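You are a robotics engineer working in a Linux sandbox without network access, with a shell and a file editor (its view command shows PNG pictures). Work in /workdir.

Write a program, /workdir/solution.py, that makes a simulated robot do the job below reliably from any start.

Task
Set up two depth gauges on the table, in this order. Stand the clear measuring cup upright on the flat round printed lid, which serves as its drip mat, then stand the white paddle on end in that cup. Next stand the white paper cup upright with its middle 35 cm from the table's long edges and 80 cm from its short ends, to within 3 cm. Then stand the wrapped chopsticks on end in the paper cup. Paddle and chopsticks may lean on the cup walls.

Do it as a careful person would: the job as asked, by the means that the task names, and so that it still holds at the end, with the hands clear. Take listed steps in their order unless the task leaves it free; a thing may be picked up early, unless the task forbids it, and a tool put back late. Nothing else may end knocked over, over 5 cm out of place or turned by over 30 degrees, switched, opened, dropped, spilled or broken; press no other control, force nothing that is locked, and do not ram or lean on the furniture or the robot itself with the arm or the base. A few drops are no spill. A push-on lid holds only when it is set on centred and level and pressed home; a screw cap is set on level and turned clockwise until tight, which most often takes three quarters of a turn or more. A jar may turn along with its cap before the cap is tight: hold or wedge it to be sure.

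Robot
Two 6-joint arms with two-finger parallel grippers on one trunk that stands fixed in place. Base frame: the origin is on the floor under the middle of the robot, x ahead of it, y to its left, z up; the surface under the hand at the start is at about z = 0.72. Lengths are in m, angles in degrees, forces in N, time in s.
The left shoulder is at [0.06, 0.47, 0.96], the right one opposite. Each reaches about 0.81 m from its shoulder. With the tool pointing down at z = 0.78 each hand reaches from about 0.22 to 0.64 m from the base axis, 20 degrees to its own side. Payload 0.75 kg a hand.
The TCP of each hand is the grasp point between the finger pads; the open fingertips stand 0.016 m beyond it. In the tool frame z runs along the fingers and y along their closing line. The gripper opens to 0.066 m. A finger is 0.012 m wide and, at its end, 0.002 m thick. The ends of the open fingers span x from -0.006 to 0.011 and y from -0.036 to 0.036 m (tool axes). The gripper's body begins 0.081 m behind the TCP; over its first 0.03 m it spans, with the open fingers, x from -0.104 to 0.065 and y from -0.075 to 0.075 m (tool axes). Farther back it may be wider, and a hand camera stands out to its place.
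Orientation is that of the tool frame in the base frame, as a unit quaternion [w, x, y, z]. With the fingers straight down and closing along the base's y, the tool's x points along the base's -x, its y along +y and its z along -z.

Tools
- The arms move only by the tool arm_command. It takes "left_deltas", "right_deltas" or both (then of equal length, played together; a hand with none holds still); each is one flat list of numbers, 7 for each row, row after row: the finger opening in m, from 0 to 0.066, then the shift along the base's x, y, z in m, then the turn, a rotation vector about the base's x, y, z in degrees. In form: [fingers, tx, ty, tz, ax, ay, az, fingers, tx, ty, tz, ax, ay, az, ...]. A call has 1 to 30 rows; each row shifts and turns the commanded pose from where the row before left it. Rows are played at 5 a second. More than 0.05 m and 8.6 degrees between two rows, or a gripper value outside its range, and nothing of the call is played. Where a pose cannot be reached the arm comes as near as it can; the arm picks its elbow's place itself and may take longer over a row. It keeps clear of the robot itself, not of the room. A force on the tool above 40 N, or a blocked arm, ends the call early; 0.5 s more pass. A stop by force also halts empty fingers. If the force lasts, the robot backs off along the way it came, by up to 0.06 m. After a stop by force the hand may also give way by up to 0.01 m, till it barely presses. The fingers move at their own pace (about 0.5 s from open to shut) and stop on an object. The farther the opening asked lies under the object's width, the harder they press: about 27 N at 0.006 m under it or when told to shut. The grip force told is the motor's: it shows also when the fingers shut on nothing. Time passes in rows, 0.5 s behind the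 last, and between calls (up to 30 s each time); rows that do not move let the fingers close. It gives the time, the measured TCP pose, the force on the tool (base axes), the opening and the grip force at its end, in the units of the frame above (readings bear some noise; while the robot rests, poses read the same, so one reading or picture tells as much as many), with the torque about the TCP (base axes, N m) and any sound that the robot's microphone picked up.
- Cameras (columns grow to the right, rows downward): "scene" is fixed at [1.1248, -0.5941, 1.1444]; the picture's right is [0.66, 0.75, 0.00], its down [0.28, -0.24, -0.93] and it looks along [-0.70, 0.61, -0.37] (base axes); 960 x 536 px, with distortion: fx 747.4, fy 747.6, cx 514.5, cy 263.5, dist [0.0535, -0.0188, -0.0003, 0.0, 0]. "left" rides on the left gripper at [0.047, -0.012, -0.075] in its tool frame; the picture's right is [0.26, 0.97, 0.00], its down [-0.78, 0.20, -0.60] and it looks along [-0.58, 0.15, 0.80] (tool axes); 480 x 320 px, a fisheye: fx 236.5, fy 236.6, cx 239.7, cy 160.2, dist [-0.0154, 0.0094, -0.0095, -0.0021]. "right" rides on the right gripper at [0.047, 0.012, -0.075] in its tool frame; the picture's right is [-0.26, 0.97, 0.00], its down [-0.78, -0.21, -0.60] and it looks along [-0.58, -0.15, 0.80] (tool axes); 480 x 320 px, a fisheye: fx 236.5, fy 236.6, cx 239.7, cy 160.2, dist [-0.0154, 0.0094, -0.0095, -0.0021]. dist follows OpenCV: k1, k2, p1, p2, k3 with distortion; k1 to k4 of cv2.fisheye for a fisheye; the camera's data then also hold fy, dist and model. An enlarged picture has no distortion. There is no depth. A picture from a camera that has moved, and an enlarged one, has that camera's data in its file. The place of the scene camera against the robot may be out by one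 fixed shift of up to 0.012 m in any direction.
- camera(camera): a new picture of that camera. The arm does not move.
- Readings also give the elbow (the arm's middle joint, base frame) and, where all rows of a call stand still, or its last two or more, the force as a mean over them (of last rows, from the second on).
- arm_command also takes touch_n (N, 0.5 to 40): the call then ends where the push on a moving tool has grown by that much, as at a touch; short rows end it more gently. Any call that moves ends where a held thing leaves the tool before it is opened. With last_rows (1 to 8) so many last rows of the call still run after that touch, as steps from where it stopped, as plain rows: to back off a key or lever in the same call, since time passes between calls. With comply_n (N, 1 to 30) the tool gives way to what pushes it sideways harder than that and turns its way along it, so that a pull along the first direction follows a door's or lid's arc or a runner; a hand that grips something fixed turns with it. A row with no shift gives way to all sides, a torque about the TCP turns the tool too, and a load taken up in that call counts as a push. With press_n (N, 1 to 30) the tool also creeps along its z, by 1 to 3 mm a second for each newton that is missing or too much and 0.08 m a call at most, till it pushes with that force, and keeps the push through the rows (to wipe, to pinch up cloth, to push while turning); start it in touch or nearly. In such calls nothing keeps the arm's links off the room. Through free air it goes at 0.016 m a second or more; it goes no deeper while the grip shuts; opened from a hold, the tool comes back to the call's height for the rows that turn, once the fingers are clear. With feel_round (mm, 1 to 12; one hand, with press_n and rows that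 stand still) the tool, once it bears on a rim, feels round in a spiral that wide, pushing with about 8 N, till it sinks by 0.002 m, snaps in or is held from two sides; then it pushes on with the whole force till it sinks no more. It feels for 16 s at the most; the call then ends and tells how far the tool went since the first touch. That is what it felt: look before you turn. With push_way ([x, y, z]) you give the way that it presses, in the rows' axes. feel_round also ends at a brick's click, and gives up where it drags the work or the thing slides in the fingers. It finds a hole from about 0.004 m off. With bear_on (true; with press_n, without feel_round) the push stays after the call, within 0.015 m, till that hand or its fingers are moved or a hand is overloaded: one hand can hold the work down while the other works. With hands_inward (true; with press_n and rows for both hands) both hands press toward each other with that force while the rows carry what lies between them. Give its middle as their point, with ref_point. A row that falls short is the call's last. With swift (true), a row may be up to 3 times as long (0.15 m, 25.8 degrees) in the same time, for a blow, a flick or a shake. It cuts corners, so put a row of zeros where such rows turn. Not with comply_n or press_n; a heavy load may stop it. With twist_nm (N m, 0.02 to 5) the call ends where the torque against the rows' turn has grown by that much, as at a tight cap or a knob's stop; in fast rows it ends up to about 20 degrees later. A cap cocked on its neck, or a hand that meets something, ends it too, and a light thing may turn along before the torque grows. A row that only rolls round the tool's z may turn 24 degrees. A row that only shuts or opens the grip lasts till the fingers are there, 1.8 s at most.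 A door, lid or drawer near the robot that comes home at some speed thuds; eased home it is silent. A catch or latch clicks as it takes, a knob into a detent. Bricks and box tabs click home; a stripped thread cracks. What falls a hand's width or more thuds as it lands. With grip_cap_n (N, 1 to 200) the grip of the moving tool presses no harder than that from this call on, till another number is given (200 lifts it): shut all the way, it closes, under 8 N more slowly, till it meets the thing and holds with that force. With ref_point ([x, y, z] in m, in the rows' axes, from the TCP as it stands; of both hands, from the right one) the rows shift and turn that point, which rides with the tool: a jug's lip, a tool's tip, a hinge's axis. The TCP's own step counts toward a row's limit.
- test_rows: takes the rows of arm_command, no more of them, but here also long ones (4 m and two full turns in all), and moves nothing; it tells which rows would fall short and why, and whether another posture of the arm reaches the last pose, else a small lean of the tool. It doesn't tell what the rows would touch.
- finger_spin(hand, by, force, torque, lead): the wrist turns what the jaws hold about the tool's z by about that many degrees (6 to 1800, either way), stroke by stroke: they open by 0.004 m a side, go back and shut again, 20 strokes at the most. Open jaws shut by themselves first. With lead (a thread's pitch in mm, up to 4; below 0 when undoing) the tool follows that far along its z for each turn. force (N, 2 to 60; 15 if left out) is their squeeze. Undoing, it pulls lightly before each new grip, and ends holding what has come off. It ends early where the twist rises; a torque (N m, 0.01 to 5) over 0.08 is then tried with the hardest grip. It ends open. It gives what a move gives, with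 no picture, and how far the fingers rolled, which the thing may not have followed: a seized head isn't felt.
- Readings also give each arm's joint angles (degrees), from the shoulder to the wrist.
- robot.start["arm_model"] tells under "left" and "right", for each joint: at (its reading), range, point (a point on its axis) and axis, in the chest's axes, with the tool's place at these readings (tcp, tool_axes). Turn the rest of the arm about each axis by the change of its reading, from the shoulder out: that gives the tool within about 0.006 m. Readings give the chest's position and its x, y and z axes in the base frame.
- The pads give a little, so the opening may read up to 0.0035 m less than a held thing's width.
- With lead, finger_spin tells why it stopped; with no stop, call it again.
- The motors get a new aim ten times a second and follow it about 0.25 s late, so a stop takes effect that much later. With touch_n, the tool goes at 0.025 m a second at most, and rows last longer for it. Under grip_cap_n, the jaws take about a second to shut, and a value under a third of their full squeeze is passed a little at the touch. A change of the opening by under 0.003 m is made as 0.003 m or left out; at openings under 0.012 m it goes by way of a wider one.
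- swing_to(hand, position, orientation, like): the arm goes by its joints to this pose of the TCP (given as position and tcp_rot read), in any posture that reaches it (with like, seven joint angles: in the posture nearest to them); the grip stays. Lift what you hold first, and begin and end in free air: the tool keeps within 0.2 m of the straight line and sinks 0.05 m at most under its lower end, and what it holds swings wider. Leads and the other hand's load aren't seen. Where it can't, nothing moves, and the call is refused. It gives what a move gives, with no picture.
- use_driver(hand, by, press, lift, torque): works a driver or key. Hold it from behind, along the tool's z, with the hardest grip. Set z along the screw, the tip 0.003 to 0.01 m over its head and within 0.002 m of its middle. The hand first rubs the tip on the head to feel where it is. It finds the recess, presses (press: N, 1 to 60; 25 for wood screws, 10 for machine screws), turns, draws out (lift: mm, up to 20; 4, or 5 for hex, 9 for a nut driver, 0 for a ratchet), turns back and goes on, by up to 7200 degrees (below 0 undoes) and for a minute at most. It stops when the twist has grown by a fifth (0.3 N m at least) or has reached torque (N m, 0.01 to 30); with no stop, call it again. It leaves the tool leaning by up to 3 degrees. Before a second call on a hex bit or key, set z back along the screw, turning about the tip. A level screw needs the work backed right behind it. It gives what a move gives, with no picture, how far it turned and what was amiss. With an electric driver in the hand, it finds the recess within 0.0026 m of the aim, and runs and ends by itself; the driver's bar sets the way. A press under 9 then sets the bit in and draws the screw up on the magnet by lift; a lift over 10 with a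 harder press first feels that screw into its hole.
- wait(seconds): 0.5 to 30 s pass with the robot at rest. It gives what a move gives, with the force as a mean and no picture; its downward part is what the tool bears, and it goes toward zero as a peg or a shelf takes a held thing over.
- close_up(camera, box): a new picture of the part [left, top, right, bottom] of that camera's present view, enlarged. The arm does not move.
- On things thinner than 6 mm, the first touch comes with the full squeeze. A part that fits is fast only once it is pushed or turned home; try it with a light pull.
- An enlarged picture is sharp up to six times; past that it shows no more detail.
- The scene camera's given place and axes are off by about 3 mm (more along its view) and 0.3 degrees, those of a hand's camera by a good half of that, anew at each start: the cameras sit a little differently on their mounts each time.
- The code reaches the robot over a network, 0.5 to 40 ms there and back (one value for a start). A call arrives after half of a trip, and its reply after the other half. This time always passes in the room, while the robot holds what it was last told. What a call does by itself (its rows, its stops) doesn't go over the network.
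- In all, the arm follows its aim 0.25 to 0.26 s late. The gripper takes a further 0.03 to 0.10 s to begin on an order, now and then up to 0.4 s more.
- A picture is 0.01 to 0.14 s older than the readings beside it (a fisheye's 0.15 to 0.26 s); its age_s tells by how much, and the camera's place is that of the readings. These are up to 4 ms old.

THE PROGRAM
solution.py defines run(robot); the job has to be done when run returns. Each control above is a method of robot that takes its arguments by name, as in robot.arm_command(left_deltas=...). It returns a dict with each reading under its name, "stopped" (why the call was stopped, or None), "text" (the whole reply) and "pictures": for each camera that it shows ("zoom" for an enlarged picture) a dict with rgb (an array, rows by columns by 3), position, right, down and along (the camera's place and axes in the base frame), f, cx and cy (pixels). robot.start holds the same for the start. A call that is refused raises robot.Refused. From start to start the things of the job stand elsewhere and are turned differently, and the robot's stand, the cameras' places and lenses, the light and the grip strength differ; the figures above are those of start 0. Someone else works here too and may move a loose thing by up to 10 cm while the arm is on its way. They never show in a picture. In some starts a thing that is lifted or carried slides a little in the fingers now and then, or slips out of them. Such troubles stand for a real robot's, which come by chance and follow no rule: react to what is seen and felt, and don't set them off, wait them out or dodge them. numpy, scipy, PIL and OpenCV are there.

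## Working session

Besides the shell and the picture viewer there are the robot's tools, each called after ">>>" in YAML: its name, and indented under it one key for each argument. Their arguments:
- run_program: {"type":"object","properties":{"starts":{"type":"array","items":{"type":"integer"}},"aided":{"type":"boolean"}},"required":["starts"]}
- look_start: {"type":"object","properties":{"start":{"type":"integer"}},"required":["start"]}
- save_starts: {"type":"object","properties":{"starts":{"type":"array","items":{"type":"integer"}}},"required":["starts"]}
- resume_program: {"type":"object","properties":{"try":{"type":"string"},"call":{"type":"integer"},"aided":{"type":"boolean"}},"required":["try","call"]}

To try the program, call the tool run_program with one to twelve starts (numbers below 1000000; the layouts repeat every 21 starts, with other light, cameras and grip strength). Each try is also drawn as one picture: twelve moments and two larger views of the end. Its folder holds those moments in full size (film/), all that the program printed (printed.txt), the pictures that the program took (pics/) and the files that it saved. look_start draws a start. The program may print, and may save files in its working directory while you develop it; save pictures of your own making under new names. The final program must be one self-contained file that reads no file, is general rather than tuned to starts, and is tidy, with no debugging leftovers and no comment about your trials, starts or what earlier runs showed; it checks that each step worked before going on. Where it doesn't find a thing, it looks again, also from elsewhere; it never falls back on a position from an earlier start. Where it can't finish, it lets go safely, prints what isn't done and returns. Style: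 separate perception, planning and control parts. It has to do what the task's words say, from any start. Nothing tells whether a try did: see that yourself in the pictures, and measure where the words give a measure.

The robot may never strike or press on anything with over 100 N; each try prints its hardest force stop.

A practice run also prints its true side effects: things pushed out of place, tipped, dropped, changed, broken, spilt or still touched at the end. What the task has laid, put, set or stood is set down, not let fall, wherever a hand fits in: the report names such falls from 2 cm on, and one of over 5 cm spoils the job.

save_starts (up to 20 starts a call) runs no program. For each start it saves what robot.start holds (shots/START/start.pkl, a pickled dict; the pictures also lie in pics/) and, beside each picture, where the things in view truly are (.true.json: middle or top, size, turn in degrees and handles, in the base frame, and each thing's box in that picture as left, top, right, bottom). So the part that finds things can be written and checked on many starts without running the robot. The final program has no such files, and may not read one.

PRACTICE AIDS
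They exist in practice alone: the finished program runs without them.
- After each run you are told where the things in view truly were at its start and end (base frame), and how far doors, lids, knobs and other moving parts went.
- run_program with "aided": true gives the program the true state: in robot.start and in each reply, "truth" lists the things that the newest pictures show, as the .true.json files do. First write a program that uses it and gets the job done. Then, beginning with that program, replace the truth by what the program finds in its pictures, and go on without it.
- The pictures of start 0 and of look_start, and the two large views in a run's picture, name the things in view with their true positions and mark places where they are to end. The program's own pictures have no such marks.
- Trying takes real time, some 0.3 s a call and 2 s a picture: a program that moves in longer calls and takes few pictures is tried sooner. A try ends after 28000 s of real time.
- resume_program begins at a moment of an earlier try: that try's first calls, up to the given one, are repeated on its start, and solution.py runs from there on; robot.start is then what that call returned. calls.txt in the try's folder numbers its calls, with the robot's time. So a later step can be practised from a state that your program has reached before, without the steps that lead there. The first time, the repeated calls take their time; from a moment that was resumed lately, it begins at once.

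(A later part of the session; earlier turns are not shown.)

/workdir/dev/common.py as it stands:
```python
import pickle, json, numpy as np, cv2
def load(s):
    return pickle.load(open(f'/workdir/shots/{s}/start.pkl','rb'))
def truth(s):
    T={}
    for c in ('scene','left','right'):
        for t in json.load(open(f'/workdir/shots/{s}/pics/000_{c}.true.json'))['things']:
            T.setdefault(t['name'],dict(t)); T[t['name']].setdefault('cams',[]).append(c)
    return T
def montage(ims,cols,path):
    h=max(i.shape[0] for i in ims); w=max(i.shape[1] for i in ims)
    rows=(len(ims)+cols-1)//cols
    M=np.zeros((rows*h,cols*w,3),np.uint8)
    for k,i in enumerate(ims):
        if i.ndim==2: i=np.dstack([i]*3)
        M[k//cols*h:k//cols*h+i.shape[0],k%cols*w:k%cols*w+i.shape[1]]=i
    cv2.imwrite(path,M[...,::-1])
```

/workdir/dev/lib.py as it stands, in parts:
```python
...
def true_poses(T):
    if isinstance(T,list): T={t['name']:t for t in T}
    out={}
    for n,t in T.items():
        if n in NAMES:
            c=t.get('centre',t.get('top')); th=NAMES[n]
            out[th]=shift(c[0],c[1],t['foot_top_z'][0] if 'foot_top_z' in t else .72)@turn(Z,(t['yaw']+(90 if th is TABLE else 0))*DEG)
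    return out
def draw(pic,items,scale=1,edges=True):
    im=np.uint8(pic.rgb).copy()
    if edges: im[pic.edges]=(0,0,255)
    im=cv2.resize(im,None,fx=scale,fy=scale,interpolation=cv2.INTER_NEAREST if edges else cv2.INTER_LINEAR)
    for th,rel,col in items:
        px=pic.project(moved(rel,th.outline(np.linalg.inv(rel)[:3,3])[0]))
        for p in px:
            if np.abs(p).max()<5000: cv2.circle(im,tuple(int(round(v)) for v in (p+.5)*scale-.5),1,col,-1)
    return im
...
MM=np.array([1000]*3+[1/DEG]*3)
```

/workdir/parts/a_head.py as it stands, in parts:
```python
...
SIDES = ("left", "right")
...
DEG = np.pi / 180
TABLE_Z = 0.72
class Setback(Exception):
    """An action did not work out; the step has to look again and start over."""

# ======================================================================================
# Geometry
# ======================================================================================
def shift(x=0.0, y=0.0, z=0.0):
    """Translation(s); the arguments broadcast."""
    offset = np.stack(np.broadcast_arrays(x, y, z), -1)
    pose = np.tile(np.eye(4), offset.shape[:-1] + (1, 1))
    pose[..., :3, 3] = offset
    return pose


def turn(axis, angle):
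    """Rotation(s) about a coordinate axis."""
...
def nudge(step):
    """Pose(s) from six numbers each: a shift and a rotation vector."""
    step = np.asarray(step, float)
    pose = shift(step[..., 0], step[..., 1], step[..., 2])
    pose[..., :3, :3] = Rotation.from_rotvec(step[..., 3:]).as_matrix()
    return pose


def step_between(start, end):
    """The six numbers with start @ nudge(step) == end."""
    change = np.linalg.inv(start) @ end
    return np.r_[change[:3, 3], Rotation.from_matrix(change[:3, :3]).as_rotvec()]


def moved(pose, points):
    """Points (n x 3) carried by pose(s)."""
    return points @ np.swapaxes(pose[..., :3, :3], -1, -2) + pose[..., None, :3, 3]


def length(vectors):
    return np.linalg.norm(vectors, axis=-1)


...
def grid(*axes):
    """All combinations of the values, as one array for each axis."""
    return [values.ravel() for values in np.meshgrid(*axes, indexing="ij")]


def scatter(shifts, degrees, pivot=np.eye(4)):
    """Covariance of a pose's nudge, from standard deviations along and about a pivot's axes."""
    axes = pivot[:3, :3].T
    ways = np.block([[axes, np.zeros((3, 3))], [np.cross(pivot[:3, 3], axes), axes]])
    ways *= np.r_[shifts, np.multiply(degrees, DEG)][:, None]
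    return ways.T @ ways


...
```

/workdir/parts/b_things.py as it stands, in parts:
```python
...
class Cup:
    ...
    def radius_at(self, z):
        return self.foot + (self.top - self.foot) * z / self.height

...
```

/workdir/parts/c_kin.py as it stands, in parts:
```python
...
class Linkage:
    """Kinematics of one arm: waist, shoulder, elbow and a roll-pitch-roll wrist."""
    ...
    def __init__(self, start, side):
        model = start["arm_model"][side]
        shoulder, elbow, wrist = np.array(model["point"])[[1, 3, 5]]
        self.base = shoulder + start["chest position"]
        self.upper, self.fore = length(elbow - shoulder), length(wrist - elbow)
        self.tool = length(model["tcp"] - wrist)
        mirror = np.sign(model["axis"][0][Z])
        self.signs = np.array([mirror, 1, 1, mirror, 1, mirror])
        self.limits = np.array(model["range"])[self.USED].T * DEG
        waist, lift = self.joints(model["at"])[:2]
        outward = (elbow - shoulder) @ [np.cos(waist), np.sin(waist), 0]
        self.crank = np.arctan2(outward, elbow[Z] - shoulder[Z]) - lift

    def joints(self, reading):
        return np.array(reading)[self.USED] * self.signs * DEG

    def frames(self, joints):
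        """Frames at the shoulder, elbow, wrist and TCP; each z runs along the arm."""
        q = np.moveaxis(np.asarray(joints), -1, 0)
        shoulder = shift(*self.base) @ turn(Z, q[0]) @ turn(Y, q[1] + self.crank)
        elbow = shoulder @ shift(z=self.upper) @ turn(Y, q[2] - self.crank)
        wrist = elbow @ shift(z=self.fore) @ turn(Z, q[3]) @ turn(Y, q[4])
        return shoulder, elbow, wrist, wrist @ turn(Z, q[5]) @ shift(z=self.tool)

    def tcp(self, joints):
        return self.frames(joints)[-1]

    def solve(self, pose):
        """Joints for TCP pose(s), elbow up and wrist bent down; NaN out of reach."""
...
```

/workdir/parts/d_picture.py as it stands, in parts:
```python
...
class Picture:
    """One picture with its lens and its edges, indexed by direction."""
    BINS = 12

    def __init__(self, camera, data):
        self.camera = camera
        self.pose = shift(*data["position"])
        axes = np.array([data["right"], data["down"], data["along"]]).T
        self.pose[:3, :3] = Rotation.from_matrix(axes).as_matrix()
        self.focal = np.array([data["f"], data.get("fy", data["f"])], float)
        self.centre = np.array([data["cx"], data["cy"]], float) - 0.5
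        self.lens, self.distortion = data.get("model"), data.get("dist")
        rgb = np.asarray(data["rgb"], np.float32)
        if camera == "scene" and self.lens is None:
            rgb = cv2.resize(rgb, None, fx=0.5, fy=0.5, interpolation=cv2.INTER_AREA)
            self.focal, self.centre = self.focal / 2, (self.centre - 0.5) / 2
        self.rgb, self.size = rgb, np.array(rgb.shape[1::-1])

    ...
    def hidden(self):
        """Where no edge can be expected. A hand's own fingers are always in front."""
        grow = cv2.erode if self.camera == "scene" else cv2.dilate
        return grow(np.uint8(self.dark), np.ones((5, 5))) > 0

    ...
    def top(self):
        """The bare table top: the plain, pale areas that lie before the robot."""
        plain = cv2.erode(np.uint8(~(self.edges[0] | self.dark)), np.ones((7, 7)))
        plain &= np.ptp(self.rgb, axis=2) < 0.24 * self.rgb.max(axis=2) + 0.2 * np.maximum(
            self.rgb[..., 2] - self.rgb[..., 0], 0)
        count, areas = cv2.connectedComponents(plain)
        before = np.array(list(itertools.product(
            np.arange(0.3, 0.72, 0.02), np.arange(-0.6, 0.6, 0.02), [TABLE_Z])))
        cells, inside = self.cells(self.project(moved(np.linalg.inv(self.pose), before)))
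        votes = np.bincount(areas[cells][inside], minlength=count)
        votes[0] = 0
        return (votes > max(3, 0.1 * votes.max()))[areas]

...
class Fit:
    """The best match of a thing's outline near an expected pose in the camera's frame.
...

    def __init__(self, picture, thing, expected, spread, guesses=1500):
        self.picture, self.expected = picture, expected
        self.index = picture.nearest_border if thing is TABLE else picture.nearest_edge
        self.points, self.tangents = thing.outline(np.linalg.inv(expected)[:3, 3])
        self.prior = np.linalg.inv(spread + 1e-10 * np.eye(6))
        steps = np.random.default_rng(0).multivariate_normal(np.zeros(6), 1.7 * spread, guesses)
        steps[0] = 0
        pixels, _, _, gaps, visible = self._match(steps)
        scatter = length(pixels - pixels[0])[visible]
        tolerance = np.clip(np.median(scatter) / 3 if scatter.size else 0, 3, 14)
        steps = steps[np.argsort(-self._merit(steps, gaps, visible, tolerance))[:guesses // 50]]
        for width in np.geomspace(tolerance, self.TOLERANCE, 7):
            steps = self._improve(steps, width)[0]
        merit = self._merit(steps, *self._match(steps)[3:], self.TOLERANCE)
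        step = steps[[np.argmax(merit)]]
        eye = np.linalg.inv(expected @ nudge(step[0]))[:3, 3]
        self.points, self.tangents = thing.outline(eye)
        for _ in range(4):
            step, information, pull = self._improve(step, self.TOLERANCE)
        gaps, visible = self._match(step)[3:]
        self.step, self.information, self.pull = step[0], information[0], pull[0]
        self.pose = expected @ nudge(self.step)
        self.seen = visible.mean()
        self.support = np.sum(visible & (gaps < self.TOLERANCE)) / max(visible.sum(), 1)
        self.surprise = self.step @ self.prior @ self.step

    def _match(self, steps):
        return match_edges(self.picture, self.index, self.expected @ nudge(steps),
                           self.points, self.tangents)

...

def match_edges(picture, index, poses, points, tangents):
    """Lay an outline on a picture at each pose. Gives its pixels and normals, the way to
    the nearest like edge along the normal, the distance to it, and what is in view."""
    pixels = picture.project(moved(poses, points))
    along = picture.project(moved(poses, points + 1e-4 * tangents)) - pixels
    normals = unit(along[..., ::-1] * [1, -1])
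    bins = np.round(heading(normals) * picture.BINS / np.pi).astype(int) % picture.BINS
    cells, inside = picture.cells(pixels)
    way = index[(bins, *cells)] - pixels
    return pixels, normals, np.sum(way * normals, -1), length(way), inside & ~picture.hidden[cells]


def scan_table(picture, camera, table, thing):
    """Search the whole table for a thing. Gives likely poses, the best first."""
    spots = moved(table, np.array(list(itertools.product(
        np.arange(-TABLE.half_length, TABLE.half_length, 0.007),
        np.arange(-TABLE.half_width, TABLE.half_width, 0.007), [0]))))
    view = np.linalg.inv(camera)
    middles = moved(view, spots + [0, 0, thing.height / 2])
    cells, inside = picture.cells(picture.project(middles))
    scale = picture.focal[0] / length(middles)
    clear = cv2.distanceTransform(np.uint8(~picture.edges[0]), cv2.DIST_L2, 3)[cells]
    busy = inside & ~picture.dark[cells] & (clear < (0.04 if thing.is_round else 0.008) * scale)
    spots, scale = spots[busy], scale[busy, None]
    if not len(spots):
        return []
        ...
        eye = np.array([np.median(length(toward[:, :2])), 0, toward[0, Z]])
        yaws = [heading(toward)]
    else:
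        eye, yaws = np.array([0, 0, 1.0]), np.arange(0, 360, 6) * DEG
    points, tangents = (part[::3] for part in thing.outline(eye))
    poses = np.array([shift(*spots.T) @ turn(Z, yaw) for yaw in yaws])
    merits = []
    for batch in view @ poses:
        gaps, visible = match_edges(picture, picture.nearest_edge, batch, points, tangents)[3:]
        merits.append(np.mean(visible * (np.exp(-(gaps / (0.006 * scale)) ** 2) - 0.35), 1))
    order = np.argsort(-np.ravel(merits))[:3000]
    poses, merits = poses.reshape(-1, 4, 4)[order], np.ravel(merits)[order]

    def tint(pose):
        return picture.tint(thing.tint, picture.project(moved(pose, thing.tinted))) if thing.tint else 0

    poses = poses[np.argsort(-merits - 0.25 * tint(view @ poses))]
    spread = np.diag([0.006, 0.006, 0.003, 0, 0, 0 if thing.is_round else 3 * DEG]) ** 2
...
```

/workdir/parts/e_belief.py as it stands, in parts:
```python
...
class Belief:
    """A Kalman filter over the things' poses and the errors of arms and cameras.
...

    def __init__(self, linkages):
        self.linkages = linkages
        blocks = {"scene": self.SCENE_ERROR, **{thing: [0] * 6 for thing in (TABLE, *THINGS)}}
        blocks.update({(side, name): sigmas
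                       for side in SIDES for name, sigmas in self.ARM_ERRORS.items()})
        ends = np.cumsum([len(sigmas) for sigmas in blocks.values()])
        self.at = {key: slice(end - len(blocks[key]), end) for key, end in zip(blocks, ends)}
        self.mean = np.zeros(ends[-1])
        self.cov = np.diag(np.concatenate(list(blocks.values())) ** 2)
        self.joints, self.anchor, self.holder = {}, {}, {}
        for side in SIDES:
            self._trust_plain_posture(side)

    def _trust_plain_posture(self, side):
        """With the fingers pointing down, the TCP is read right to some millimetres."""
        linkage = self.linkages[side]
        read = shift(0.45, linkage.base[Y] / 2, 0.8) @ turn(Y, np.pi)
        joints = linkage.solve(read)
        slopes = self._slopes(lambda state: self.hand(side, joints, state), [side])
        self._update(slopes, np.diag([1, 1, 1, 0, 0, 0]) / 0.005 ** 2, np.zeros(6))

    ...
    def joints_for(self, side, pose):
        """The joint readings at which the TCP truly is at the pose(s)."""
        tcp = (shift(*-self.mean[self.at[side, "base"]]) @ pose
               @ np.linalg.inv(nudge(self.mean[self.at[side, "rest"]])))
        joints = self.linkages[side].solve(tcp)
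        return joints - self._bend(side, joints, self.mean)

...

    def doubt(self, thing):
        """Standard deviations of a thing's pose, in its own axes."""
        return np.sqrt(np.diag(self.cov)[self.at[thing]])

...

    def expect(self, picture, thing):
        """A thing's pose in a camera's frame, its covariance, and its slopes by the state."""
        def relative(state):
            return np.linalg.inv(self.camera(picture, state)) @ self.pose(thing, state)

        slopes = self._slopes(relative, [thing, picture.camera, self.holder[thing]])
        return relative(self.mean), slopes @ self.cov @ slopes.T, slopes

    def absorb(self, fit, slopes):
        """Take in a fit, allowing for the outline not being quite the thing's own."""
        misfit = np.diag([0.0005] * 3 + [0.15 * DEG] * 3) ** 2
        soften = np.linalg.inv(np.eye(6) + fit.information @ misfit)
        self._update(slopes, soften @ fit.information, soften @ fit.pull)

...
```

```bash
cd /workdir && cat > parts/g_plan.py <<'E'
# ======================================================================================
# Planning: where things may be held, and where they may be put
# ======================================================================================

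FINGERTIP = 0.016   # beyond the TCP
HOVER = 0.06        # of an empty hand over its grasp
CARRY = 0.03        # of a held thing over what it is lifted from or put on
CUP_FLOOR = 0.004

# TCP poses in a thing's frame as the fingers come down (reach) and once shut (hold).
Grasps = namedtuple("Grasps", "reach hold cost")
# Poses of a thing in the frame of the base that is to bear it, and the way down to them.
Seats = namedtuple("Seats", "base poses cost descent")
Move = namedtuple("Move", "side thing reach hold seats")


def rim_grasps(cup):
    """The cups are too wide for the gripper, so it pinches their wall."""
    azimuth, flip, tilt = grid(np.arange(0, 360, 15), [0, 180], np.arange(-45, 46, 15))
    z = cup.height - 0.008
    hold = (turn(Z, azimuth * DEG) @ shift(y=cup.radius_at(z) - 0.001, z=z) @ turn(X, -cup.slope)
            @ turn(Z, flip * DEG) @ turn(Y, np.pi - tilt * DEG))
    return Grasps(hold, hold, (tilt / 40) ** 2)


def stick_grasps(stations, tilts, best_tilt):
    """Fingertip grasps across a lying stick, at stations (x, facing, cost). Fingers that
    come down askew turn the stick into line as they shut, which adds to the reach."""
    station, tilt, skew, roll = grid(range(len(stations)), tilts, [0, -12, 12, -24, 24], [0, -7, 7])
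    x, facing, cost = np.array(stations)[station].T
    place = shift(x=x) @ turn(Z, facing * DEG)
    fingers = (shift(z=0.006 * np.abs(np.sin(tilt * DEG))) @ turn(Y, np.pi - tilt * DEG)
               @ shift(z=-FINGERTIP))
    return Grasps(place @ turn(Z, skew * DEG) @ turn(X, roll * DEG) @ fingers, place @ fingers,
                  cost + ((tilt - best_tilt) / 30) ** 2 + np.abs(skew) / 10 + np.abs(roll) / 3)


def standing_grasps(thing):
    """Grasps by which a thing can be stood up. A stick points into the hand camera's view."""
    if thing.is_round:
        return rim_grasps(thing)
    x = thing.half_length - 0.03
    stations = [(-x, 0, 0)] + ([(x, 180, 1)] if thing is CHOPSTICKS else [])
    return stick_grasps(stations, np.arange(0, 41, 10), best_tilt=20)


def shifting_grasps(thing):
    """Grasps by which a thing can be put elsewhere on the table."""
    if thing.is_round:
        return rim_grasps(thing)
    stations = [(x, facing, (x / 0.08) ** 2) for x in (0.01, -0.04, -0.09) for facing in (0, 180)]
    return stick_grasps(stations, np.arange(-45, 46, 15), best_tilt=0)


def cup_seats(base):
    poses = shift(z=base.height) @ turn(Z, np.arange(0, 360, 15) * DEG)
    return Seats(base, poses, np.zeros(len(poses)), CARRY)


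def stick_seats(stick, cup):
    """A stick is let go leaning almost on the rim, so that it cannot knock the cup over."""
    azimuth, face, end = grid(np.arange(0, 360, 10), [0, 180], [0, 180][:1 + (stick is CHOPSTICKS)])
    foot = np.sqrt((cup.foot - 0.002) ** 2 - stick.half_width ** 2) * 0.6
    lean = np.arctan2(foot + cup.top - 0.015, cup.height - CUP_FLOOR)
    poses = (turn(Z, azimuth * DEG) @ shift(x=-foot, z=CUP_FLOOR + stick.height * np.sin(lean) / 2)
             @ turn(Y, lean) @ turn(Z, face * DEG) @ turn(Y, np.pi / 2)
             @ shift(x=-stick.half_length, z=-stick.height / 2) @ turn(Z, end * DEG))
    return Seats(cup, poses, np.zeros(len(poses)), cup.height + CARRY - CUP_FLOOR)


# ======================================================================================
# Planning: postures, paths and the choice of a move
# ======================================================================================

def corners(box):
    return np.transpose(grid(*np.transpose(box)))


def gap(points, box):
    """The least distance of points from a box, which is given by two corners."""
    low, high = np.float32(box)
    outside = np.maximum(np.maximum(low - points, points - high), 0)
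    return np.sqrt(np.einsum("...i,...i", outside, outside).min(-1, initial=1))


class Planner:
    """Chooses among grasps, seats and paths by their cost; what can't be done costs inf."""
    FINGERS = [((-0.008, -0.028, -0.02), (0.012, 0.028, 0.016)),
               ((-0.02, -0.05, -0.081), (0.025, 0.05, -0.02))]
    HAND = [((-0.025, -0.075, -0.14), (0.065, 0.075, -0.075)),
            ((-0.104, -0.035, -0.15), (0.0, 0.035, -0.081)),
            ((-0.04, -0.04, -0.23), (0.04, 0.04, -0.14))]
    FOREARM = ((-0.035, -0.035, 0.0), (0.035, 0.035, 0.3))
    ROBOT_BODY = [((-0.2, -0.6, 0.77), (0.16, 0.6, 0.84)),
                  ((-0.15, -0.04, 0.84), (0.03, 0.04, 2.0)),
                  ((0.0, 0.4, 0.84), (0.13, 0.54, 1.0)),
                  ((0.0, -0.54, 0.84), (0.13, -0.4, 1.0))]
    LEAST_ROOM = 0.008
    RELAY_COST = 2.5

    def __init__(self, belief):
        self.belief = belief

    # -- postures ----------------------------------------------------------------------

    def strain(self, side, joints):
        """The cost of postures by their nearness to limits and singularities."""
        linkage = self.belief.linkages[side]
        low, high = linkage.limits + [[2 * DEG], [-2 * DEG]]
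        low[2], low[4], high[4] = linkage.crank + 18 * DEG, 12 * DEG, 108 * DEG
        margin = np.nan_to_num(np.minimum(joints - low, high - joints), nan=-1)
        cost = (1.5 * np.exp(-np.abs(margin) / (6 * DEG)).sum(-1)
                + (joints[..., 3] / (130 * DEG)) ** 2 + (joints[..., 5] / (250 * DEG)) ** 2)
        return np.where(margin.min(-1) > 0, cost, np.inf)

    def room(self, side, joints, handled=None):
        """The least gap round the arm and its load. A thing that is being handled is no
        obstacle, and the fingers may then touch the table."""
        belief, load = self.belief, self.belief.load(side)
        hand = belief.hand(side, joints)
        points = self._obstacles(side, handled or load)
        near = np.float32(moved(np.linalg.inv(hand), points))
        gaps = [gap(near, box) for box in self.FINGERS + self.HAND]
        elbow = belief.linkages[side].frames(joints)[1]
        gaps.append(gap(moved(np.linalg.inv(elbow), points), self.FOREARM))
        own = [corners(box) for box in self.HAND + ([] if handled else self.FINGERS)]
        if load and not handled:
            grasp = belief.grasp(load)
            gaps.append(gap(moved(grasp, near), (load.body.min(0), load.body.max(0))))
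            own.append(moved(np.linalg.inv(grasp), load.body))
        own = np.float32(moved(hand, np.vstack(own)))
        gaps += [gap(own, box) for box in self.ROBOT_BODY] + [own[..., Z].min(-1) - TABLE_Z]
        return np.min(gaps, axis=0)

    def _things_but(self, *spared):
        """Points all over the loose things whose place is known."""
        return np.vstack([np.empty((0, 3))] + [
            moved(self.belief.pose(thing), thing.body) for thing in THINGS
            if self.belief.knows(thing) and thing not in spared])

    def _obstacles(self, side, spared):
        belief, other = self.belief, other_side(side)
        hand = moved(belief.hand(other), np.vstack([corners(b) for b in self.FINGERS + self.HAND]))
        links = [frame[:3, 3] for frame in belief.linkages[other].frames(belief.joints[other])]
        points = np.vstack([self._things_but(spared), hand, np.linspace(links[1], links[2], 6)])
        return points[length(points - belief.linkages[side].base) < 0.95]

    def _effort(self, side, thing, poses, rise):
        """The cost of handling a thing at TCP poses, coming straight down on them."""
        joints = self.belief.joints_for(side, poses)
        above = self.belief.joints_for(side, shift(z=max(rise, HOVER)) @ poses)
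        cost = (self.strain(side, joints) + self.strain(side, above)) / 2
        able = np.isfinite(cost)
        room = self.room(side, joints[able], thing) - self.LEAST_ROOM
        swing = np.abs(joints - above)[able].max(-1)
        cost[able] += np.where(room > 0, 3 * np.exp(-np.abs(room) / 0.012), np.inf) + swing ** 2
        return cost

    # -- paths -------------------------------------------------------------------------

    def posture(self, side, pose):
        joints = self.belief.joints_for(side, pose)
        if not np.isfinite(self.strain(side, joints)).all():
            raise Setback(f"the {side} hand does not reach there")
        return joints

    def line(self, side, pose):
        """Joint waypoints that take the TCP straight to a pose."""
        start = self.belief.hand(side)
        step = step_between(start, pose)
        shares = np.linspace(0, 1, 2 + int(length(step[:3]) / 0.02))[1:, None]
        return self.posture(side, start @ nudge(shares * step))

    def route(self, side, pose, tries=160):
        """Joint waypoints of a short, clear way to a pose; a load is not raised needlessly."""
        belief, load = self.belief, self.belief.load(side)
        start, goal = belief.joints[side], self.posture(side, pose)
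        random = np.random.default_rng(0)
        shares = np.sort(np.clip(random.uniform(-0.2, 1.2, (tries, 2, 1)), 0, 1), axis=1)
        detours = (random.normal([0, 0, 1], 1, (tries, 1, 3)) + random.normal(0, 0.3, (tries, 2, 3)))
        detours *= np.linspace(0, 0.4, tries)[:, None, None] ** 2
        vias = belief.joints_for(side, shift(*np.moveaxis(detours, -1, 0))
                                 @ belief.hand(side, start + shares * (goal - start)))
        ways = np.array([[start, *via, goal] for via in [(start, goal), *vias[
            np.isfinite(self.strain(side, vias)).all(1)]]])
        legs = np.diff(ways, axis=1)
        samples = ways[:, :-1, None] + legs[:, :, None] * np.linspace(0, 1, 14)[:, None]
        room = self.room(side, samples)
        burden = 1 + 30 * np.exp(-room / 0.012)
        if load:
            lowest = moved(belief.hand(side, samples) @ np.linalg.inv(belief.grasp(load)), load.body)
            burden += 20 * (lowest[..., Z].min(-1) - TABLE_Z)
        cost = np.sum(burden.mean(-1) * length(legs * [1, 1, 0.7, 0.3, 0.4, 0.2]), axis=1)
        needed = min(0.015, 0.8 * room[0, 0, 0], 0.8 * room[0, -1, -1])
        cost[room.min((1, 2)) < needed] = np.inf
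        if not np.isfinite(cost.min()):
            raise Setback(f"there is no clear way for the {side} hand")
        return ways[cost.argmin(), 1:]

    # -- moves -------------------------------------------------------------------------

    def final_seats(self, thing, base):
        """Where a thing is to end. A stick leans away from the work that is yet to come."""
        if thing.is_round:
            return cup_seats(base)
        seats = stick_seats(thing, base)
        if base is not PAPER_CUP:
            tops = (self.belief.pose(base) @ seats.poses @ shift(x=-thing.half_length))[:, :2, 3]
            for place in filter(self.belief.knows, (TABLE, PAPER_CUP)):
                seats.cost[:] += 5 * np.exp(-(length(tops - self.belief.pose(place)[:2, 3]) / 0.14) ** 2)
        return seats

    def free_seats(self, thing, around):
        """Free places on the table near a point."""
        table = self.belief.pose(TABLE)
        offsets = np.linspace(-0.16, 0.16, 5)
        x, y, yaw = grid(around[X] + offsets, around[Y] + offsets, np.arange(0, 360, 30) * DEG)
        poses = shift(x, y, TABLE_Z) @ turn(Z, yaw)
        room = gap(moved(np.linalg.inv(poses), self._things_but(thing)),
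                   (thing.body.min(0), thing.body.max(0)))
        poses = np.linalg.inv(table) @ poses
        inside = [TABLE.half_length, TABLE.half_width] - np.abs(moved(poses, thing.body)[..., :2])
        free = (room > 0.03) & (inside.min((1, 2)) > 0.05)
        return Seats(TABLE, poses[free], 2 * np.exp(-room[free] / 0.04), CARRY)

    def _seat_costs(self, side, thing, seats, holds):
        """A row for each seat and a column for each hold."""
        poses = (self.belief.pose(seats.base) @ seats.poses)[:, None] @ holds
        return self._effort(side, thing, poses, seats.descent) + seats.cost[:, None]

    def _move_costs(self, side, thing, origins, grasps, seats):
        """A row for each pose that the thing comes from and a column for each grasp."""
        cost = self._effort(side, thing, origins[:, None] @ grasps.reach, HOVER) + grasps.cost
        useful = np.isfinite(cost).any(0)
        holds, which = np.unique(grasps.hold[useful], axis=0, return_inverse=True)
        cost[:, useful] += self._seat_costs(side, thing, seats, holds).min(0, initial=np.inf)[which]
        return cost

    def _best_move(self, thing, grasps, seats):
        origin = self.belief.pose(thing)[None]
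        cost = np.vstack([self._move_costs(side, thing, origin, grasps, seats) for side in SIDES])
        side, grasp = np.unravel_index(cost.argmin(), cost.shape)
        return cost.min(), Move(SIDES[side], thing, grasps.reach[grasp], grasps.hold[grasp], seats)

    def next_move(self, thing, base):
        """The move that seats a thing on its base or, where that is awkward or out of
        reach, the one that lays it where either hand can take it on from."""
        grasps, seats = standing_grasps(thing), self.final_seats(thing, base)
        cost, move = self._best_move(thing, grasps, seats)
        if cost > 1.5 * self.RELAY_COST:
            table = self.belief.pose(TABLE)
            relays = self.free_seats(thing, around=(0.42, 0.0))
            plain = Grasps(*(part[np.isclose(grasps.reach, grasps.hold).all((1, 2))] for part in grasps))
            relays.cost[:] += np.min([self._move_costs(side, thing, table @ relays.poses, plain, seats)
                                      for side in SIDES], axis=(0, 2))
            good = np.argsort(relays.cost)[:100]
            relays = relays._replace(poses=relays.poses[good], cost=relays.cost[good] + self.RELAY_COST)
            cost, move = min((cost, move), self._best_move(thing, shifting_grasps(thing), relays),
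                             key=lambda option: option[0])
        if not np.isfinite(cost):
            raise Setback(f"neither hand can bring the {thing.name} to the {base.name}")
        return move

    def best_seat(self, side, seats):
        """The seat that suits the way a thing really lies in the hand."""
        thing = self.belief.load(side)
        grasp = self.belief.grasp(thing)
        cost = self._seat_costs(side, thing, seats, grasp[None])[:, 0]
        joints = self.belief.joints_for(side, self.belief.pose(seats.base) @ seats.poses @ grasp)
        cost += 0.3 * np.nan_to_num(length(joints - self.belief.joints[side]))
        if not np.isfinite(cost).any():
            raise Setback(f"the {thing.name} can't be brought to the {seats.base.name} as it is held")
        return seats.poses[cost.argmin()]


E
cat > parts/h_arm.py <<'E'
# ======================================================================================
# Control
# ======================================================================================

class Arm:
    """Plays joint paths on a soft arm whose joints trail their command by some play."""
    OPEN = 0.066
    BRISK, GENTLE = 0.032, 0.012    # metres a row
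    PLAY = np.array([0.17, 1.0, 0.33, 0.25, 0.25, 0.3]) * DEG

    def __init__(self, robot, belief, side):
        self.robot, self.belief, self.side = robot, belief, side
        self.linkage = belief.linkages[side]
        self.lead = np.zeros(6)
        self.opening = self.width = self.OPEN

    def follow(self, waypoints, pace):
        """Go through joint waypoints, taking up a joint's play wherever it turns round."""
        start = self.belief.joints[self.side]
        aims = [start + self.lead]
        for here, there in zip([start, *waypoints], waypoints):
            moving = np.abs(there - here) > 0.06 * DEG
            self.lead = np.where(moving, np.sign(there - here) * self.PLAY, self.lead)
            aims += [here + self.lead, there + self.lead]
        self._send(self._rows(np.array(aims), pace))
        end = self.belief.joints[self.side]
        self.lead = np.where(np.abs(end - start) > 0.5 * DEG, self.lead,
                             np.clip(aims[-1] - end, -self.PLAY, self.PLAY))

    def set_fingers(self, opening, **options):
        self.opening = opening
        self._send(np.zeros((2, 6)), **options)

    def _rows(self, aims, pace):
        """Shifts and turns that lead through the joint aims, easing in and out."""
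        fine = np.vstack([np.linspace(a, b, 12) for a, b in zip(aims, aims[1:])])
        steps = self._steps(fine)
        sizes = np.max([length(steps[:, :3]), 0.25 * length(steps[:, 3:]),
                        0.22 * np.abs(np.diff(fine, axis=0)).max(1)], axis=0)
        covered = np.r_[0, np.cumsum(sizes)]
        count = int(covered[-1] / pace) + 3
        speeds = np.minimum(3, 1 + np.minimum(np.arange(count), np.arange(count)[::-1]))
        marks = np.r_[0, np.cumsum(speeds)] / speeds.sum() * covered[-1]
        return self._steps(np.transpose([np.interp(marks, covered, joint) for joint in fine.T]))

    def _steps(self, joints):
        poses = self.linkage.tcp(joints)
        turns = Rotation.from_matrix(poses[1:, :3, :3] @ np.swapaxes(poses[:-1, :3, :3], 1, 2))
        return np.c_[np.diff(poses[:, :3, 3], axis=0), turns.as_rotvec()]

    def _send(self, steps, **options):
        """Play the steps and a last still row, so that pictures show the arm at rest."""
        steps = np.vstack([steps, np.zeros(6)])
        rows = np.c_[np.full(len(steps), self.opening), steps[:, :3], steps[:, 3:] / DEG]
        for first in range(0, len(rows), 30):
            deltas = {f"{self.side}_deltas": rows[first:first + 30].ravel().tolist()}
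            try:
                reply = self.robot.arm_command(**deltas, **options)
            except self.robot.Refused as refusal:
                raise Setback(f"a move was refused: {refusal}") from refusal
            self.belief.note_readings(reply)
            self.width = reply[f"{self.side}_gripper_width"]
            if reply["stopped"]:
                self.lead = np.zeros(6)
                if "left the tool" in reply["stopped"]:
                    self.belief.forget(self.belief.load(self.side))
                raise Setback(f"the {self.side} arm stopped: {reply['stopped']}")


E
python3 - <<'E'
def sub(path,a,b):
    s=open(path).read(); assert s.count(a)==1,(path,a,s.count(a)); open(path,'w').write(s.replace(a,b))
p='/workdir/parts/a_head.py'
sub(p,'''# ======================================================================================
# Geometry''','''def other_side(side):
    return SIDES[1 - SIDES.index(side)]


# ======================================================================================
# Geometry''')
p='/workdir/parts/e_belief.py'
sub(p,'''    def __init__(self, linkages):
        self.linkages = linkages
''','''    def __init__(self, start):
        self.linkages = {side: Linkage(start, side) for side in SIDES}
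''')
sub(p,'''        for side in SIDES:
            self._trust_plain_posture(side)
''','''        self.note_readings(start)
        for side in SIDES:
            self._trust_plain_posture(side)
''')
s=open(p).read()
a=s.index('    def doubt('); b=s.index('    def expect(')
s=s[:a]+'''    def knows(self, thing):
        return thing in self.holder

    def load(self, side):
        """The thing in that hand, if any."""
        return next((thing for thing, holder in self.holder.items() if holder == side), None)

    def doubt(self, thing):
        """Standard deviations of a thing's pose, in its own axes."""
        return np.sqrt(np.diag(self.cov)[self.at[thing]])

    # -- changes -----------------------------------------------------------------------

    def note_readings(self, reply):
        for side in SIDES:
            joints = self.linkages[side].read(reply)
            kept = np.exp(-length(joints - self.joints.get(side, joints)) / (40 * DEG))
            at = self.at[side, "rest"]
            self.mean[at] *= kept
            self.cov[at] *= kept
            self.cov[:, at] *= kept
            self.cov[at, at] += (1 - kept ** 2) * np.diag(self.ARM_ERRORS["rest"]) ** 2
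            self.joints[side] = joints

    def assume(self, thing, pose, spread, holder=None):
        """Drop all that is known of a thing and put it at a pose, loose or in a hand."""
        at = self.at[thing]
        self.mean[at] = self.cov[at] = self.cov[:, at] = 0
        self.cov[at, at] = spread
        self.holder[thing] = holder
        self.anchor[thing] = np.linalg.inv(self.hand(holder)) @ pose if holder else pose

    def loosen(self, thing, spread):
        """Allow for a thing having moved."""
        self.cov[self.at[thing], self.at[thing]] += spread

    def forget(self, thing):
        self.holder.pop(thing, None)

'''+s[b:]
open(p,'w').write(s)
p='/workdir/parts/c_kin.py'
sub(p,'''        model = start["arm_model"][side]
''','''        self.side, model = side, start["arm_model"][side]
''')
sub(p,'self.joints(model["at"])','self._angles(model["at"])')
sub(p,'''    def joints(self, reading):
        return np.array(reading)[self.USED] * self.signs * DEG
''','''    def _angles(self, reading):
        return np.array(reading)[self.USED] * self.signs * DEG

    def read(self, reply):
        """The joints in a reply; its TCP position tells them finer than its angles do."""
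        joints = self._angles(reply[f"{self.side}_joint angles"])
        pose = self.tcp(joints)
        pose[:3, 3] = reply[f"{self.side}_position"]
        finer = self.solve(pose)
        return finer if np.abs(finer - joints).max() < DEG else joints
''')
p='/workdir/parts/d_picture.py'
sub(p,'''    """One picture with its lens and its edges, indexed by direction."""
    BINS = 12

    def __init__(self, camera, data):
''','''    """One picture with its lens and its edges, indexed by direction."""
    BINS = 12

    def __init__(self, camera, data, finest_focal=np.inf):
''')
sub(p,'''        if camera == "scene" and self.lens is None:
            rgb = cv2.resize(rgb, None, fx=0.5, fy=0.5, interpolation=cv2.INTER_AREA)
            self.focal, self.centre = self.focal / 2, (self.centre - 0.5) / 2
''','''        scale = finest_focal / self.focal[0]
        if scale < 1:
            rgb = cv2.resize(rgb, None, fx=scale, fy=scale, interpolation=cv2.INTER_AREA)
            self.focal, self.centre = self.focal * scale, (self.centre + 0.5) * scale - 0.5
''')
sub(p,'''        before = np.array(list(itertools.product(
            np.arange(0.3, 0.72, 0.02), np.arange(-0.6, 0.6, 0.02), [TABLE_Z])))
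''','''        before = np.transpose(grid(np.arange(0.3, 0.72, 0.02), np.arange(-0.6, 0.6, 0.02), TABLE_Z))
''')
sub(p,'''    spots = moved(table, np.array(list(itertools.product(
        np.arange(-TABLE.half_length, TABLE.half_length, 0.007),
        np.arange(-TABLE.half_width, TABLE.half_width, 0.007), [0]))))
''','''    spans = [np.arange(0.05 - half, half - 0.05, 0.007) for half in (TABLE.half_length, TABLE.half_width)]
    spots = moved(table, np.transpose(grid(*spans, 0)))
''')
sub(p,'''    def __init__(self, picture, thing, expected, spread, guesses=1500):
        self.picture, self.expected = picture, expected
''','''    def __init__(self, picture, thing, expected, spread, covered=False, guesses=1000):
        self.picture, self.expected, self.hidden = picture, expected, picture.hidden | covered
''')
sub(p,'''        return match_edges(self.picture, self.index, self.expected @ nudge(steps),''','''        return match_edges(self.picture, self.index, self.hidden, self.expected @ nudge(steps),''')
sub(p,'def match_edges(picture, index, poses','def match_edges(picture, index, hidden, poses')
sub(p,'inside & ~picture.hidden[cells]','inside & ~hidden[cells]')
sub(p,'''        gaps, visible = match_edges(picture, picture.nearest_edge, batch, points, tangents)[3:]
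''','''        gaps, visible = match_edges(picture, picture.nearest_edge, picture.hidden,
                                    batch, points, tangents)[3:]
''')
E
cd dev && cat > t_table.py <<'E'
from lib import *
import time,sys
for s in range(int(sys.argv[1]),int(sys.argv[2])):
    st=load(s); B=Belief(st); T=true_poses(truth(s if s!=1 else 22))[TABLE]; out='%2d'%s; t=time.time()
    B.assume(TABLE,shift(.52,0,TABLE_Z)@turn(Z,np.pi/2),scatter([.1,.07,0],[0,0,3]))
    for c in ('scene','left','right'):
        p=Picture(c,st['pictures'][c]); e,S,H=B.expect(p,TABLE); f=Fit(p,TABLE,e,S,guesses=3000)
        ok=f.support>.6 and f.seen>.04
        if ok: B.absorb(f,H)
        out+=' | %s %.2f %.2f %4.1f%s err %s sd %s'%(c[0],f.seen,f.support,f.surprise,' ' if ok else '!',(step_between(T,B.pose(TABLE))*MM)[[0,1,5]].round(),(B.doubt(TABLE)*MM)[:1].round())
    print(out,'%.0fs'%(time.time()-t),flush=True)
E
(OMP_NUM_THREADS=1 python3 t_table.py 0 20 > o1.txt & OMP_NUM_THREADS=1 python3 t_table.py 20 40 > o2.txt; wait); cat o1.txt o2.txt
```

```text
 0 | s 0.52 0.91  1.0  err [  2.0  -1.0 180.0] sd [ 11.0] | l 0.33 0.86  6.2  err [ -7.0  10.0 179.0] sd [ 9.0] | r 0.28 0.91  3.6  err [ -9.0   9.0 179.0] sd [ 6.0] 5s
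 1 | s 0.79 0.90  2.0  err [   1.0   -2.0 -180.0] sd [ 11.0] | l 0.23 0.79  0.9  err [  -0.0   -3.0 -180.0] sd [ 10.0] | r 0.25 1.00  0.7  err [  -3.0   -1.0 -180.0] sd [ 7.0] 4s
 2 | s 0.83 0.64 17.5  err [ 104.0  -14.0 -180.0] sd [ 15.0] | l 0.21 0.74  9.2  err [  89.0  -12.0 -180.0] sd [ 14.0] | r 0.22 1.00 27.4  err [  31.0  -16.0 -180.0] sd [ 8.0] 4s
 3 | s 0.44 0.71  0.3  err [ -5.0   1.0 180.0] sd [ 11.0] | l 0.29 0.82  2.3  err [-10.0   7.0 180.0] sd [ 9.0] | r 0.28 1.00  6.4  err [ -2.0   7.0 180.0] sd [ 7.0] 3s
 4 | s 0.42 0.67  0.3  err [ -20.0   -8.0 -180.0] sd [ 21.0] | l 0.21 0.78  0.7  err [ -13.0   -7.0 -180.0] sd [ 19.0] | r 0.27 0.83  1.1  err [  2.0  -5.0 180.0] sd [ 8.0] 3s
 5 | s 0.48 0.72  0.8  err [   2.0    9.0 -180.0] sd [ 10.0] | l 0.38 0.89  3.8  err [  -2.0    8.0 -180.0] sd [ 8.0] | r 0.25 0.88  3.3  err [ -1.0   6.0 180.0] sd [ 6.0] 3s
 6 | s 0.69 0.77  2.8  err [-86.0   5.0 180.0] sd [ 10.0] | l 0.25 0.77  3.9  err [-85.0   2.0 180.0] sd [ 9.0] | r 0.26 0.70 17.5  err [-63.0   8.0 180.0] sd [ 8.0] 3s
 7 | s 0.44 0.95  1.6  err [  -1.0   -6.0 -180.0] sd [ 14.0] | l 0.28 0.85  1.7  err [  -8.0   -2.0 -180.0] sd [ 10.0] | r 0.21 0.85  1.7  err [  -7.0   -2.0 -180.0] sd [ 9.0] 3s
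 8 | s 0.70 0.97  1.6  err [ -3.0   2.0 180.0] sd [ 9.0] | l 0.41 0.90  0.5  err [ -0.0   2.0 180.0] sd [ 7.0] | r 0.31 0.95  2.2  err [ -2.0   2.0 180.0] sd [ 5.0] 3s
 9 | s 0.69 0.89  2.0  err [ 18.0  -1.0 180.0] sd [ 9.0] | l 0.29 0.83  1.9  err [  14.0    5.0  180.0] sd [ 8.0] | r 0.30 0.80  2.4  err [   7.0    1.0  180.0] sd [ 5.0] 3s
10 | s 0.53 0.91  3.3  err [  -4.0   -6.0 -180.0] sd [ 11.0] | l 0.31 0.91  9.3  err [-18.0   4.0 180.0] sd [ 8.0] | r 0.32 0.77  2.4  err [-12.0   6.0 180.0] sd [ 6.0] 3s
11 | s 0.71 0.83  2.3  err [  58.0   21.0 -180.0] sd [ 11.0] | l 0.27 0.62  1.9  err [  55.0   22.0 -180.0] sd [ 10.0] | r 0.23 1.00 16.0  err [  26.0   21.0  180.0] sd [ 7.0] 3s
12 | s 0.30 0.92  0.0  err [  0.0 -23.0 180.0] sd [ 100.0] | l 0.29 0.75  1.5  err [-19.0  -6.0 180.0] sd [ 15.0] | r 0.21 0.84  3.6  err [ -10.0   -1.0 -180.0] sd [ 11.0] 3s
13 | s 0.63 0.78  1.9  err [ 14.0  -9.0 180.0] sd [ 10.0] | l 0.17 0.87  1.4  err [ 14.0  -8.0 180.0] sd [ 10.0] | r 0.21 0.78  0.9  err [ 11.0  -8.0 180.0] sd [ 9.0] 3s
14 | s 0.39 0.92  0.6  err [ -46.0    2.0 -180.0] sd [ 40.0] | l 0.34 0.84  1.3  err [-18.0   6.0 180.0] sd [ 16.0] | r 0.30 0.88  1.1  err [ -6.0   8.0 180.0] sd [ 8.0] 3s
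15 | s 0.60 0.91  0.6  err [ -0.0   6.0 180.0] sd [ 9.0] | l 0.38 0.85  0.5  err [ -0.0   5.0 180.0] sd [ 7.0] | r 0.21 1.00  0.8  err [ -0.0   5.0 180.0] sd [ 6.0] 3s
16 | s 0.65 0.82  2.7  err [ -1.0   2.0 180.0] sd [ 9.0] | l 0.27 0.70  1.8  err [ -7.0   8.0 180.0] sd [ 7.0] | r 0.11 0.36 11.5! err [ -7.0   8.0 180.0] sd [ 7.0] 3s
17 | s 0.60 0.99  1.4  err [   7.0   -6.0 -180.0] sd [ 8.0] | l 0.28 0.78 12.1  err [ -5.0  13.0 180.0] sd [ 7.0] | r 0.24 0.89  3.8  err [ -7.0  11.0 180.0] sd [ 7.0] 3s
18 | s 0.60 0.74  9.7  err [ -17.0   -9.0 -179.0] sd [ 10.0] | l 0.16 1.00  2.7  err [ -16.0   -8.0 -179.0] sd [ 10.0] | r 0.21 0.86  2.7  err [  -5.0   -5.0 -179.0] sd [ 7.0] 3s
19 | s 0.64 0.77  2.2  err [ 71.0 -11.0 180.0] sd [ 13.0] | l 0.26 0.81  0.3  err [ 69.0  -9.0 180.0] sd [ 12.0] | r 0.25 0.77 11.7  err [ 45.0 -14.0 180.0] sd [ 10.0] 3s
20 | s 0.41 0.94  0.7  err [   1.0   15.0  180.0] sd [ 37.0] | l 0.20 0.70  1.1  err [  13.0   10.0 -180.0] sd [ 28.0] | r 0.24 0.72  1.2  err [ -9.0  10.0 180.0] sd [ 17.0] 4s
21 | s 0.47 0.68  8.2  err [  -6.0  -16.0 -180.0] sd [ 11.0] | l 0.20 0.74  0.8  err [ -5.0 -15.0 180.0] sd [ 11.0] | r 0.26 0.87  5.7  err [  -0.0  -11.0 -180.0] sd [ 7.0] 5s
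22 | s 0.73 0.90  2.7  err [ 25.0  -9.0 180.0] sd [ 9.0] | l 0.26 0.80  2.0  err [ 21.0  -7.0 180.0] sd [ 9.0] | r 0.25 0.99  3.5  err [ 11.0  -4.0 180.0] sd [ 6.0] 3s
23 | s 0.71 0.74 14.4  err [  49.0  -23.0 -180.0] sd [ 13.0] | l 0.21 0.73  5.1  err [  44.0  -20.0 -180.0] sd [ 12.0] | r 0.22 0.71  0.7  err [  42.0  -19.0 -180.0] sd [ 12.0] 3s
24 | s 0.52 0.86  1.0  err [   5.0   -8.0 -180.0] sd [ 10.0] | l 0.17 1.00  1.2  err [   6.0   -8.0 -180.0] sd [ 10.0] | r 0.28 1.00  5.5  err [   6.0   -7.0 -180.0] sd [ 7.0] 3s
25 | s 0.46 0.84  0.7  err [  8.0  -2.0 180.0] sd [ 8.0] | l 0.26 0.81  3.1  err [   3.0   12.0  180.0] sd [ 7.0] | r 0.24 0.96  1.1  err [   5.0   10.0  180.0] sd [ 6.0] 3s
26 | s 0.52 0.86  0.8  err [ -4.0  13.0 180.0] sd [ 9.0] | l 0.21 0.79  3.9  err [ -4.0  11.0 180.0] sd [ 8.0] | r 0.24 0.74  2.4  err [ -2.0  10.0 180.0] sd [ 8.0] 3s
27 | s 0.58 0.92  1.4  err [-57.0  18.0 180.0] sd [ 12.0] | l 0.22 0.80  4.3  err [ -57.0   14.0 -180.0] sd [ 12.0] | r 0.21 0.91  6.9  err [-41.0  16.0 180.0] sd [ 9.0] 3s
28 | s 0.44 0.91  1.6  err [ -0.0  -3.0 180.0] sd [ 14.0] | l 0.36 0.92  1.2  err [ -4.0  -1.0 180.0] sd [ 9.0] | r 0.23 0.82  1.5  err [   0.0    0.0  180.0] sd [ 7.0] 3s
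29 | s 0.61 0.72  6.0  err [ -72.0   50.0 -180.0] sd [ 15.0] | l 0.27 0.67  4.4  err [ -61.0   40.0 -180.0] sd [ 13.0] | r 0.27 0.88  7.4  err [ -40.0   39.0 -180.0] sd [ 7.0] 3s
30 | s 0.60 0.85  4.1  err [  29.0    8.0 -180.0] sd [ 10.0] | l 0.40 0.90  1.7  err [  21.0    8.0  180.0] sd [ 8.0] | r 0.24 0.84  4.9  err [  10.0    2.0  180.0] sd [ 6.0] 3s
31 | s 0.54 0.75  2.8  err [ -4.0  -7.0 180.0] sd [ 7.0] | l 0.27 0.77  9.6  err [ -9.0  12.0 179.0] sd [ 6.0] | r 0.29 0.99  1.8  err [ -5.0  11.0 179.0] sd [ 5.0] 3s
32 | s 0.64 0.77 10.6  err [ -15.0   -9.0 -179.0] sd [ 11.0] | l 0.20 0.58  1.9! err [ -15.0   -9.0 -179.0] sd [ 11.0] | r 0.23 0.96  1.7  err [  -7.0  -11.0 -179.0] sd [ 7.0] 3s
33 | s 0.70 0.88  0.8  err [   1.0   -2.0 -180.0] sd [ 9.0] | l 0.32 0.80  1.2  err [  -1.0    1.0 -180.0] sd [ 8.0] | r 0.31 0.87  2.6  err [  -3.0    1.0 -180.0] sd [ 5.0] 3s
34 | s 0.64 0.78 16.0  err [-143.0    2.0  180.0] sd [ 13.0] | l 0.22 0.62  4.3  err [-139.0    4.0  180.0] sd [ 13.0] | r 0.20 0.47  0.3! err [-139.0    4.0  180.0] sd [ 13.0] 3s
35 | s 0.61 0.95  2.1  err [   5.0   -2.0 -180.0] sd [ 12.0] | l 0.26 0.96  1.0  err [   1.0    1.0 -180.0] sd [ 10.0] | r 0.29 0.89  0.5  err [   1.0    1.0 -180.0] sd [ 6.0] 3s
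36 | s 0.41 0.76  0.5  err [ -17.0  -10.0 -180.0] sd [ 15.0] | l 0.35 0.72  1.6  err [ -15.0   -5.0 -180.0] sd [ 10.0] | r 0.23 0.93  2.1  err [  -7.0   -4.0 -180.0] sd [ 7.0] 3s
37 | s 0.71 0.97  3.7  err [   6.0  -14.0 -180.0] sd [ 7.0] | l 0.21 0.64  0.3  err [   7.0  -14.0 -180.0] sd [ 7.0] | r 0.12 0.95  2.1  err [   4.0  -14.0 -180.0] sd [ 7.0] 3s
38 | s 0.60 0.77  1.5  err [-11.0   5.0 180.0] sd [ 9.0] | l 0.33 0.90  3.7  err [ -8.0  13.0 180.0] sd [ 7.0] | r 0.26 0.84  2.7  err [ -9.0  13.0 179.0] sd [ 5.0] 3s
39 | s 0.60 0.87  0.2  err [ 14.0  -3.0 180.0] sd [ 10.0] | l 0.16 0.80  2.4  err [ 14.0  -1.0 180.0] sd [ 10.0] | r 0.21 1.00  1.2  err [ 10.0  -2.0 180.0] sd [ 7.0] 3s
```

```bash
cd /workdir/dev && sed -i "s/(t\['yaw'\]+(90 if th is TABLE else 0))/((t['yaw']+90)%180 if th is TABLE else t['yaw'])/; s/if edges: im\[pic.edges\]/if edges: im[pic.edges[0]]/" lib.py && cat > t_table2.py <<'E'
from lib import *
import time,sys
ims=[]
for s in map(int,sys.argv[1:]):
    st=load(s); B=Belief(st); T=true_poses(truth(s if s!=1 else 22))[TABLE]
    B.assume(TABLE,shift(.52,0,TABLE_Z)@turn(Z,np.pi/2),scatter([.1,.07,0],[0,0,3]))
    for c in ('scene',):
        p=Picture(c,st['pictures'][c]); e,S,H=B.expect(p,TABLE); f=Fit(p,TABLE,e,S,guesses=3000)
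        im=draw(p,[(TABLE,np.linalg.inv(p.pose)@T,(0,200,0)),(TABLE,f.pose,(255,0,0))]); im[p.top,2]//=2
        ims.append(im)
montage(ims,2,'a.png')
E
python3 t_table2.py 2 6 11 19 29 34
```

```text
(no output)
```

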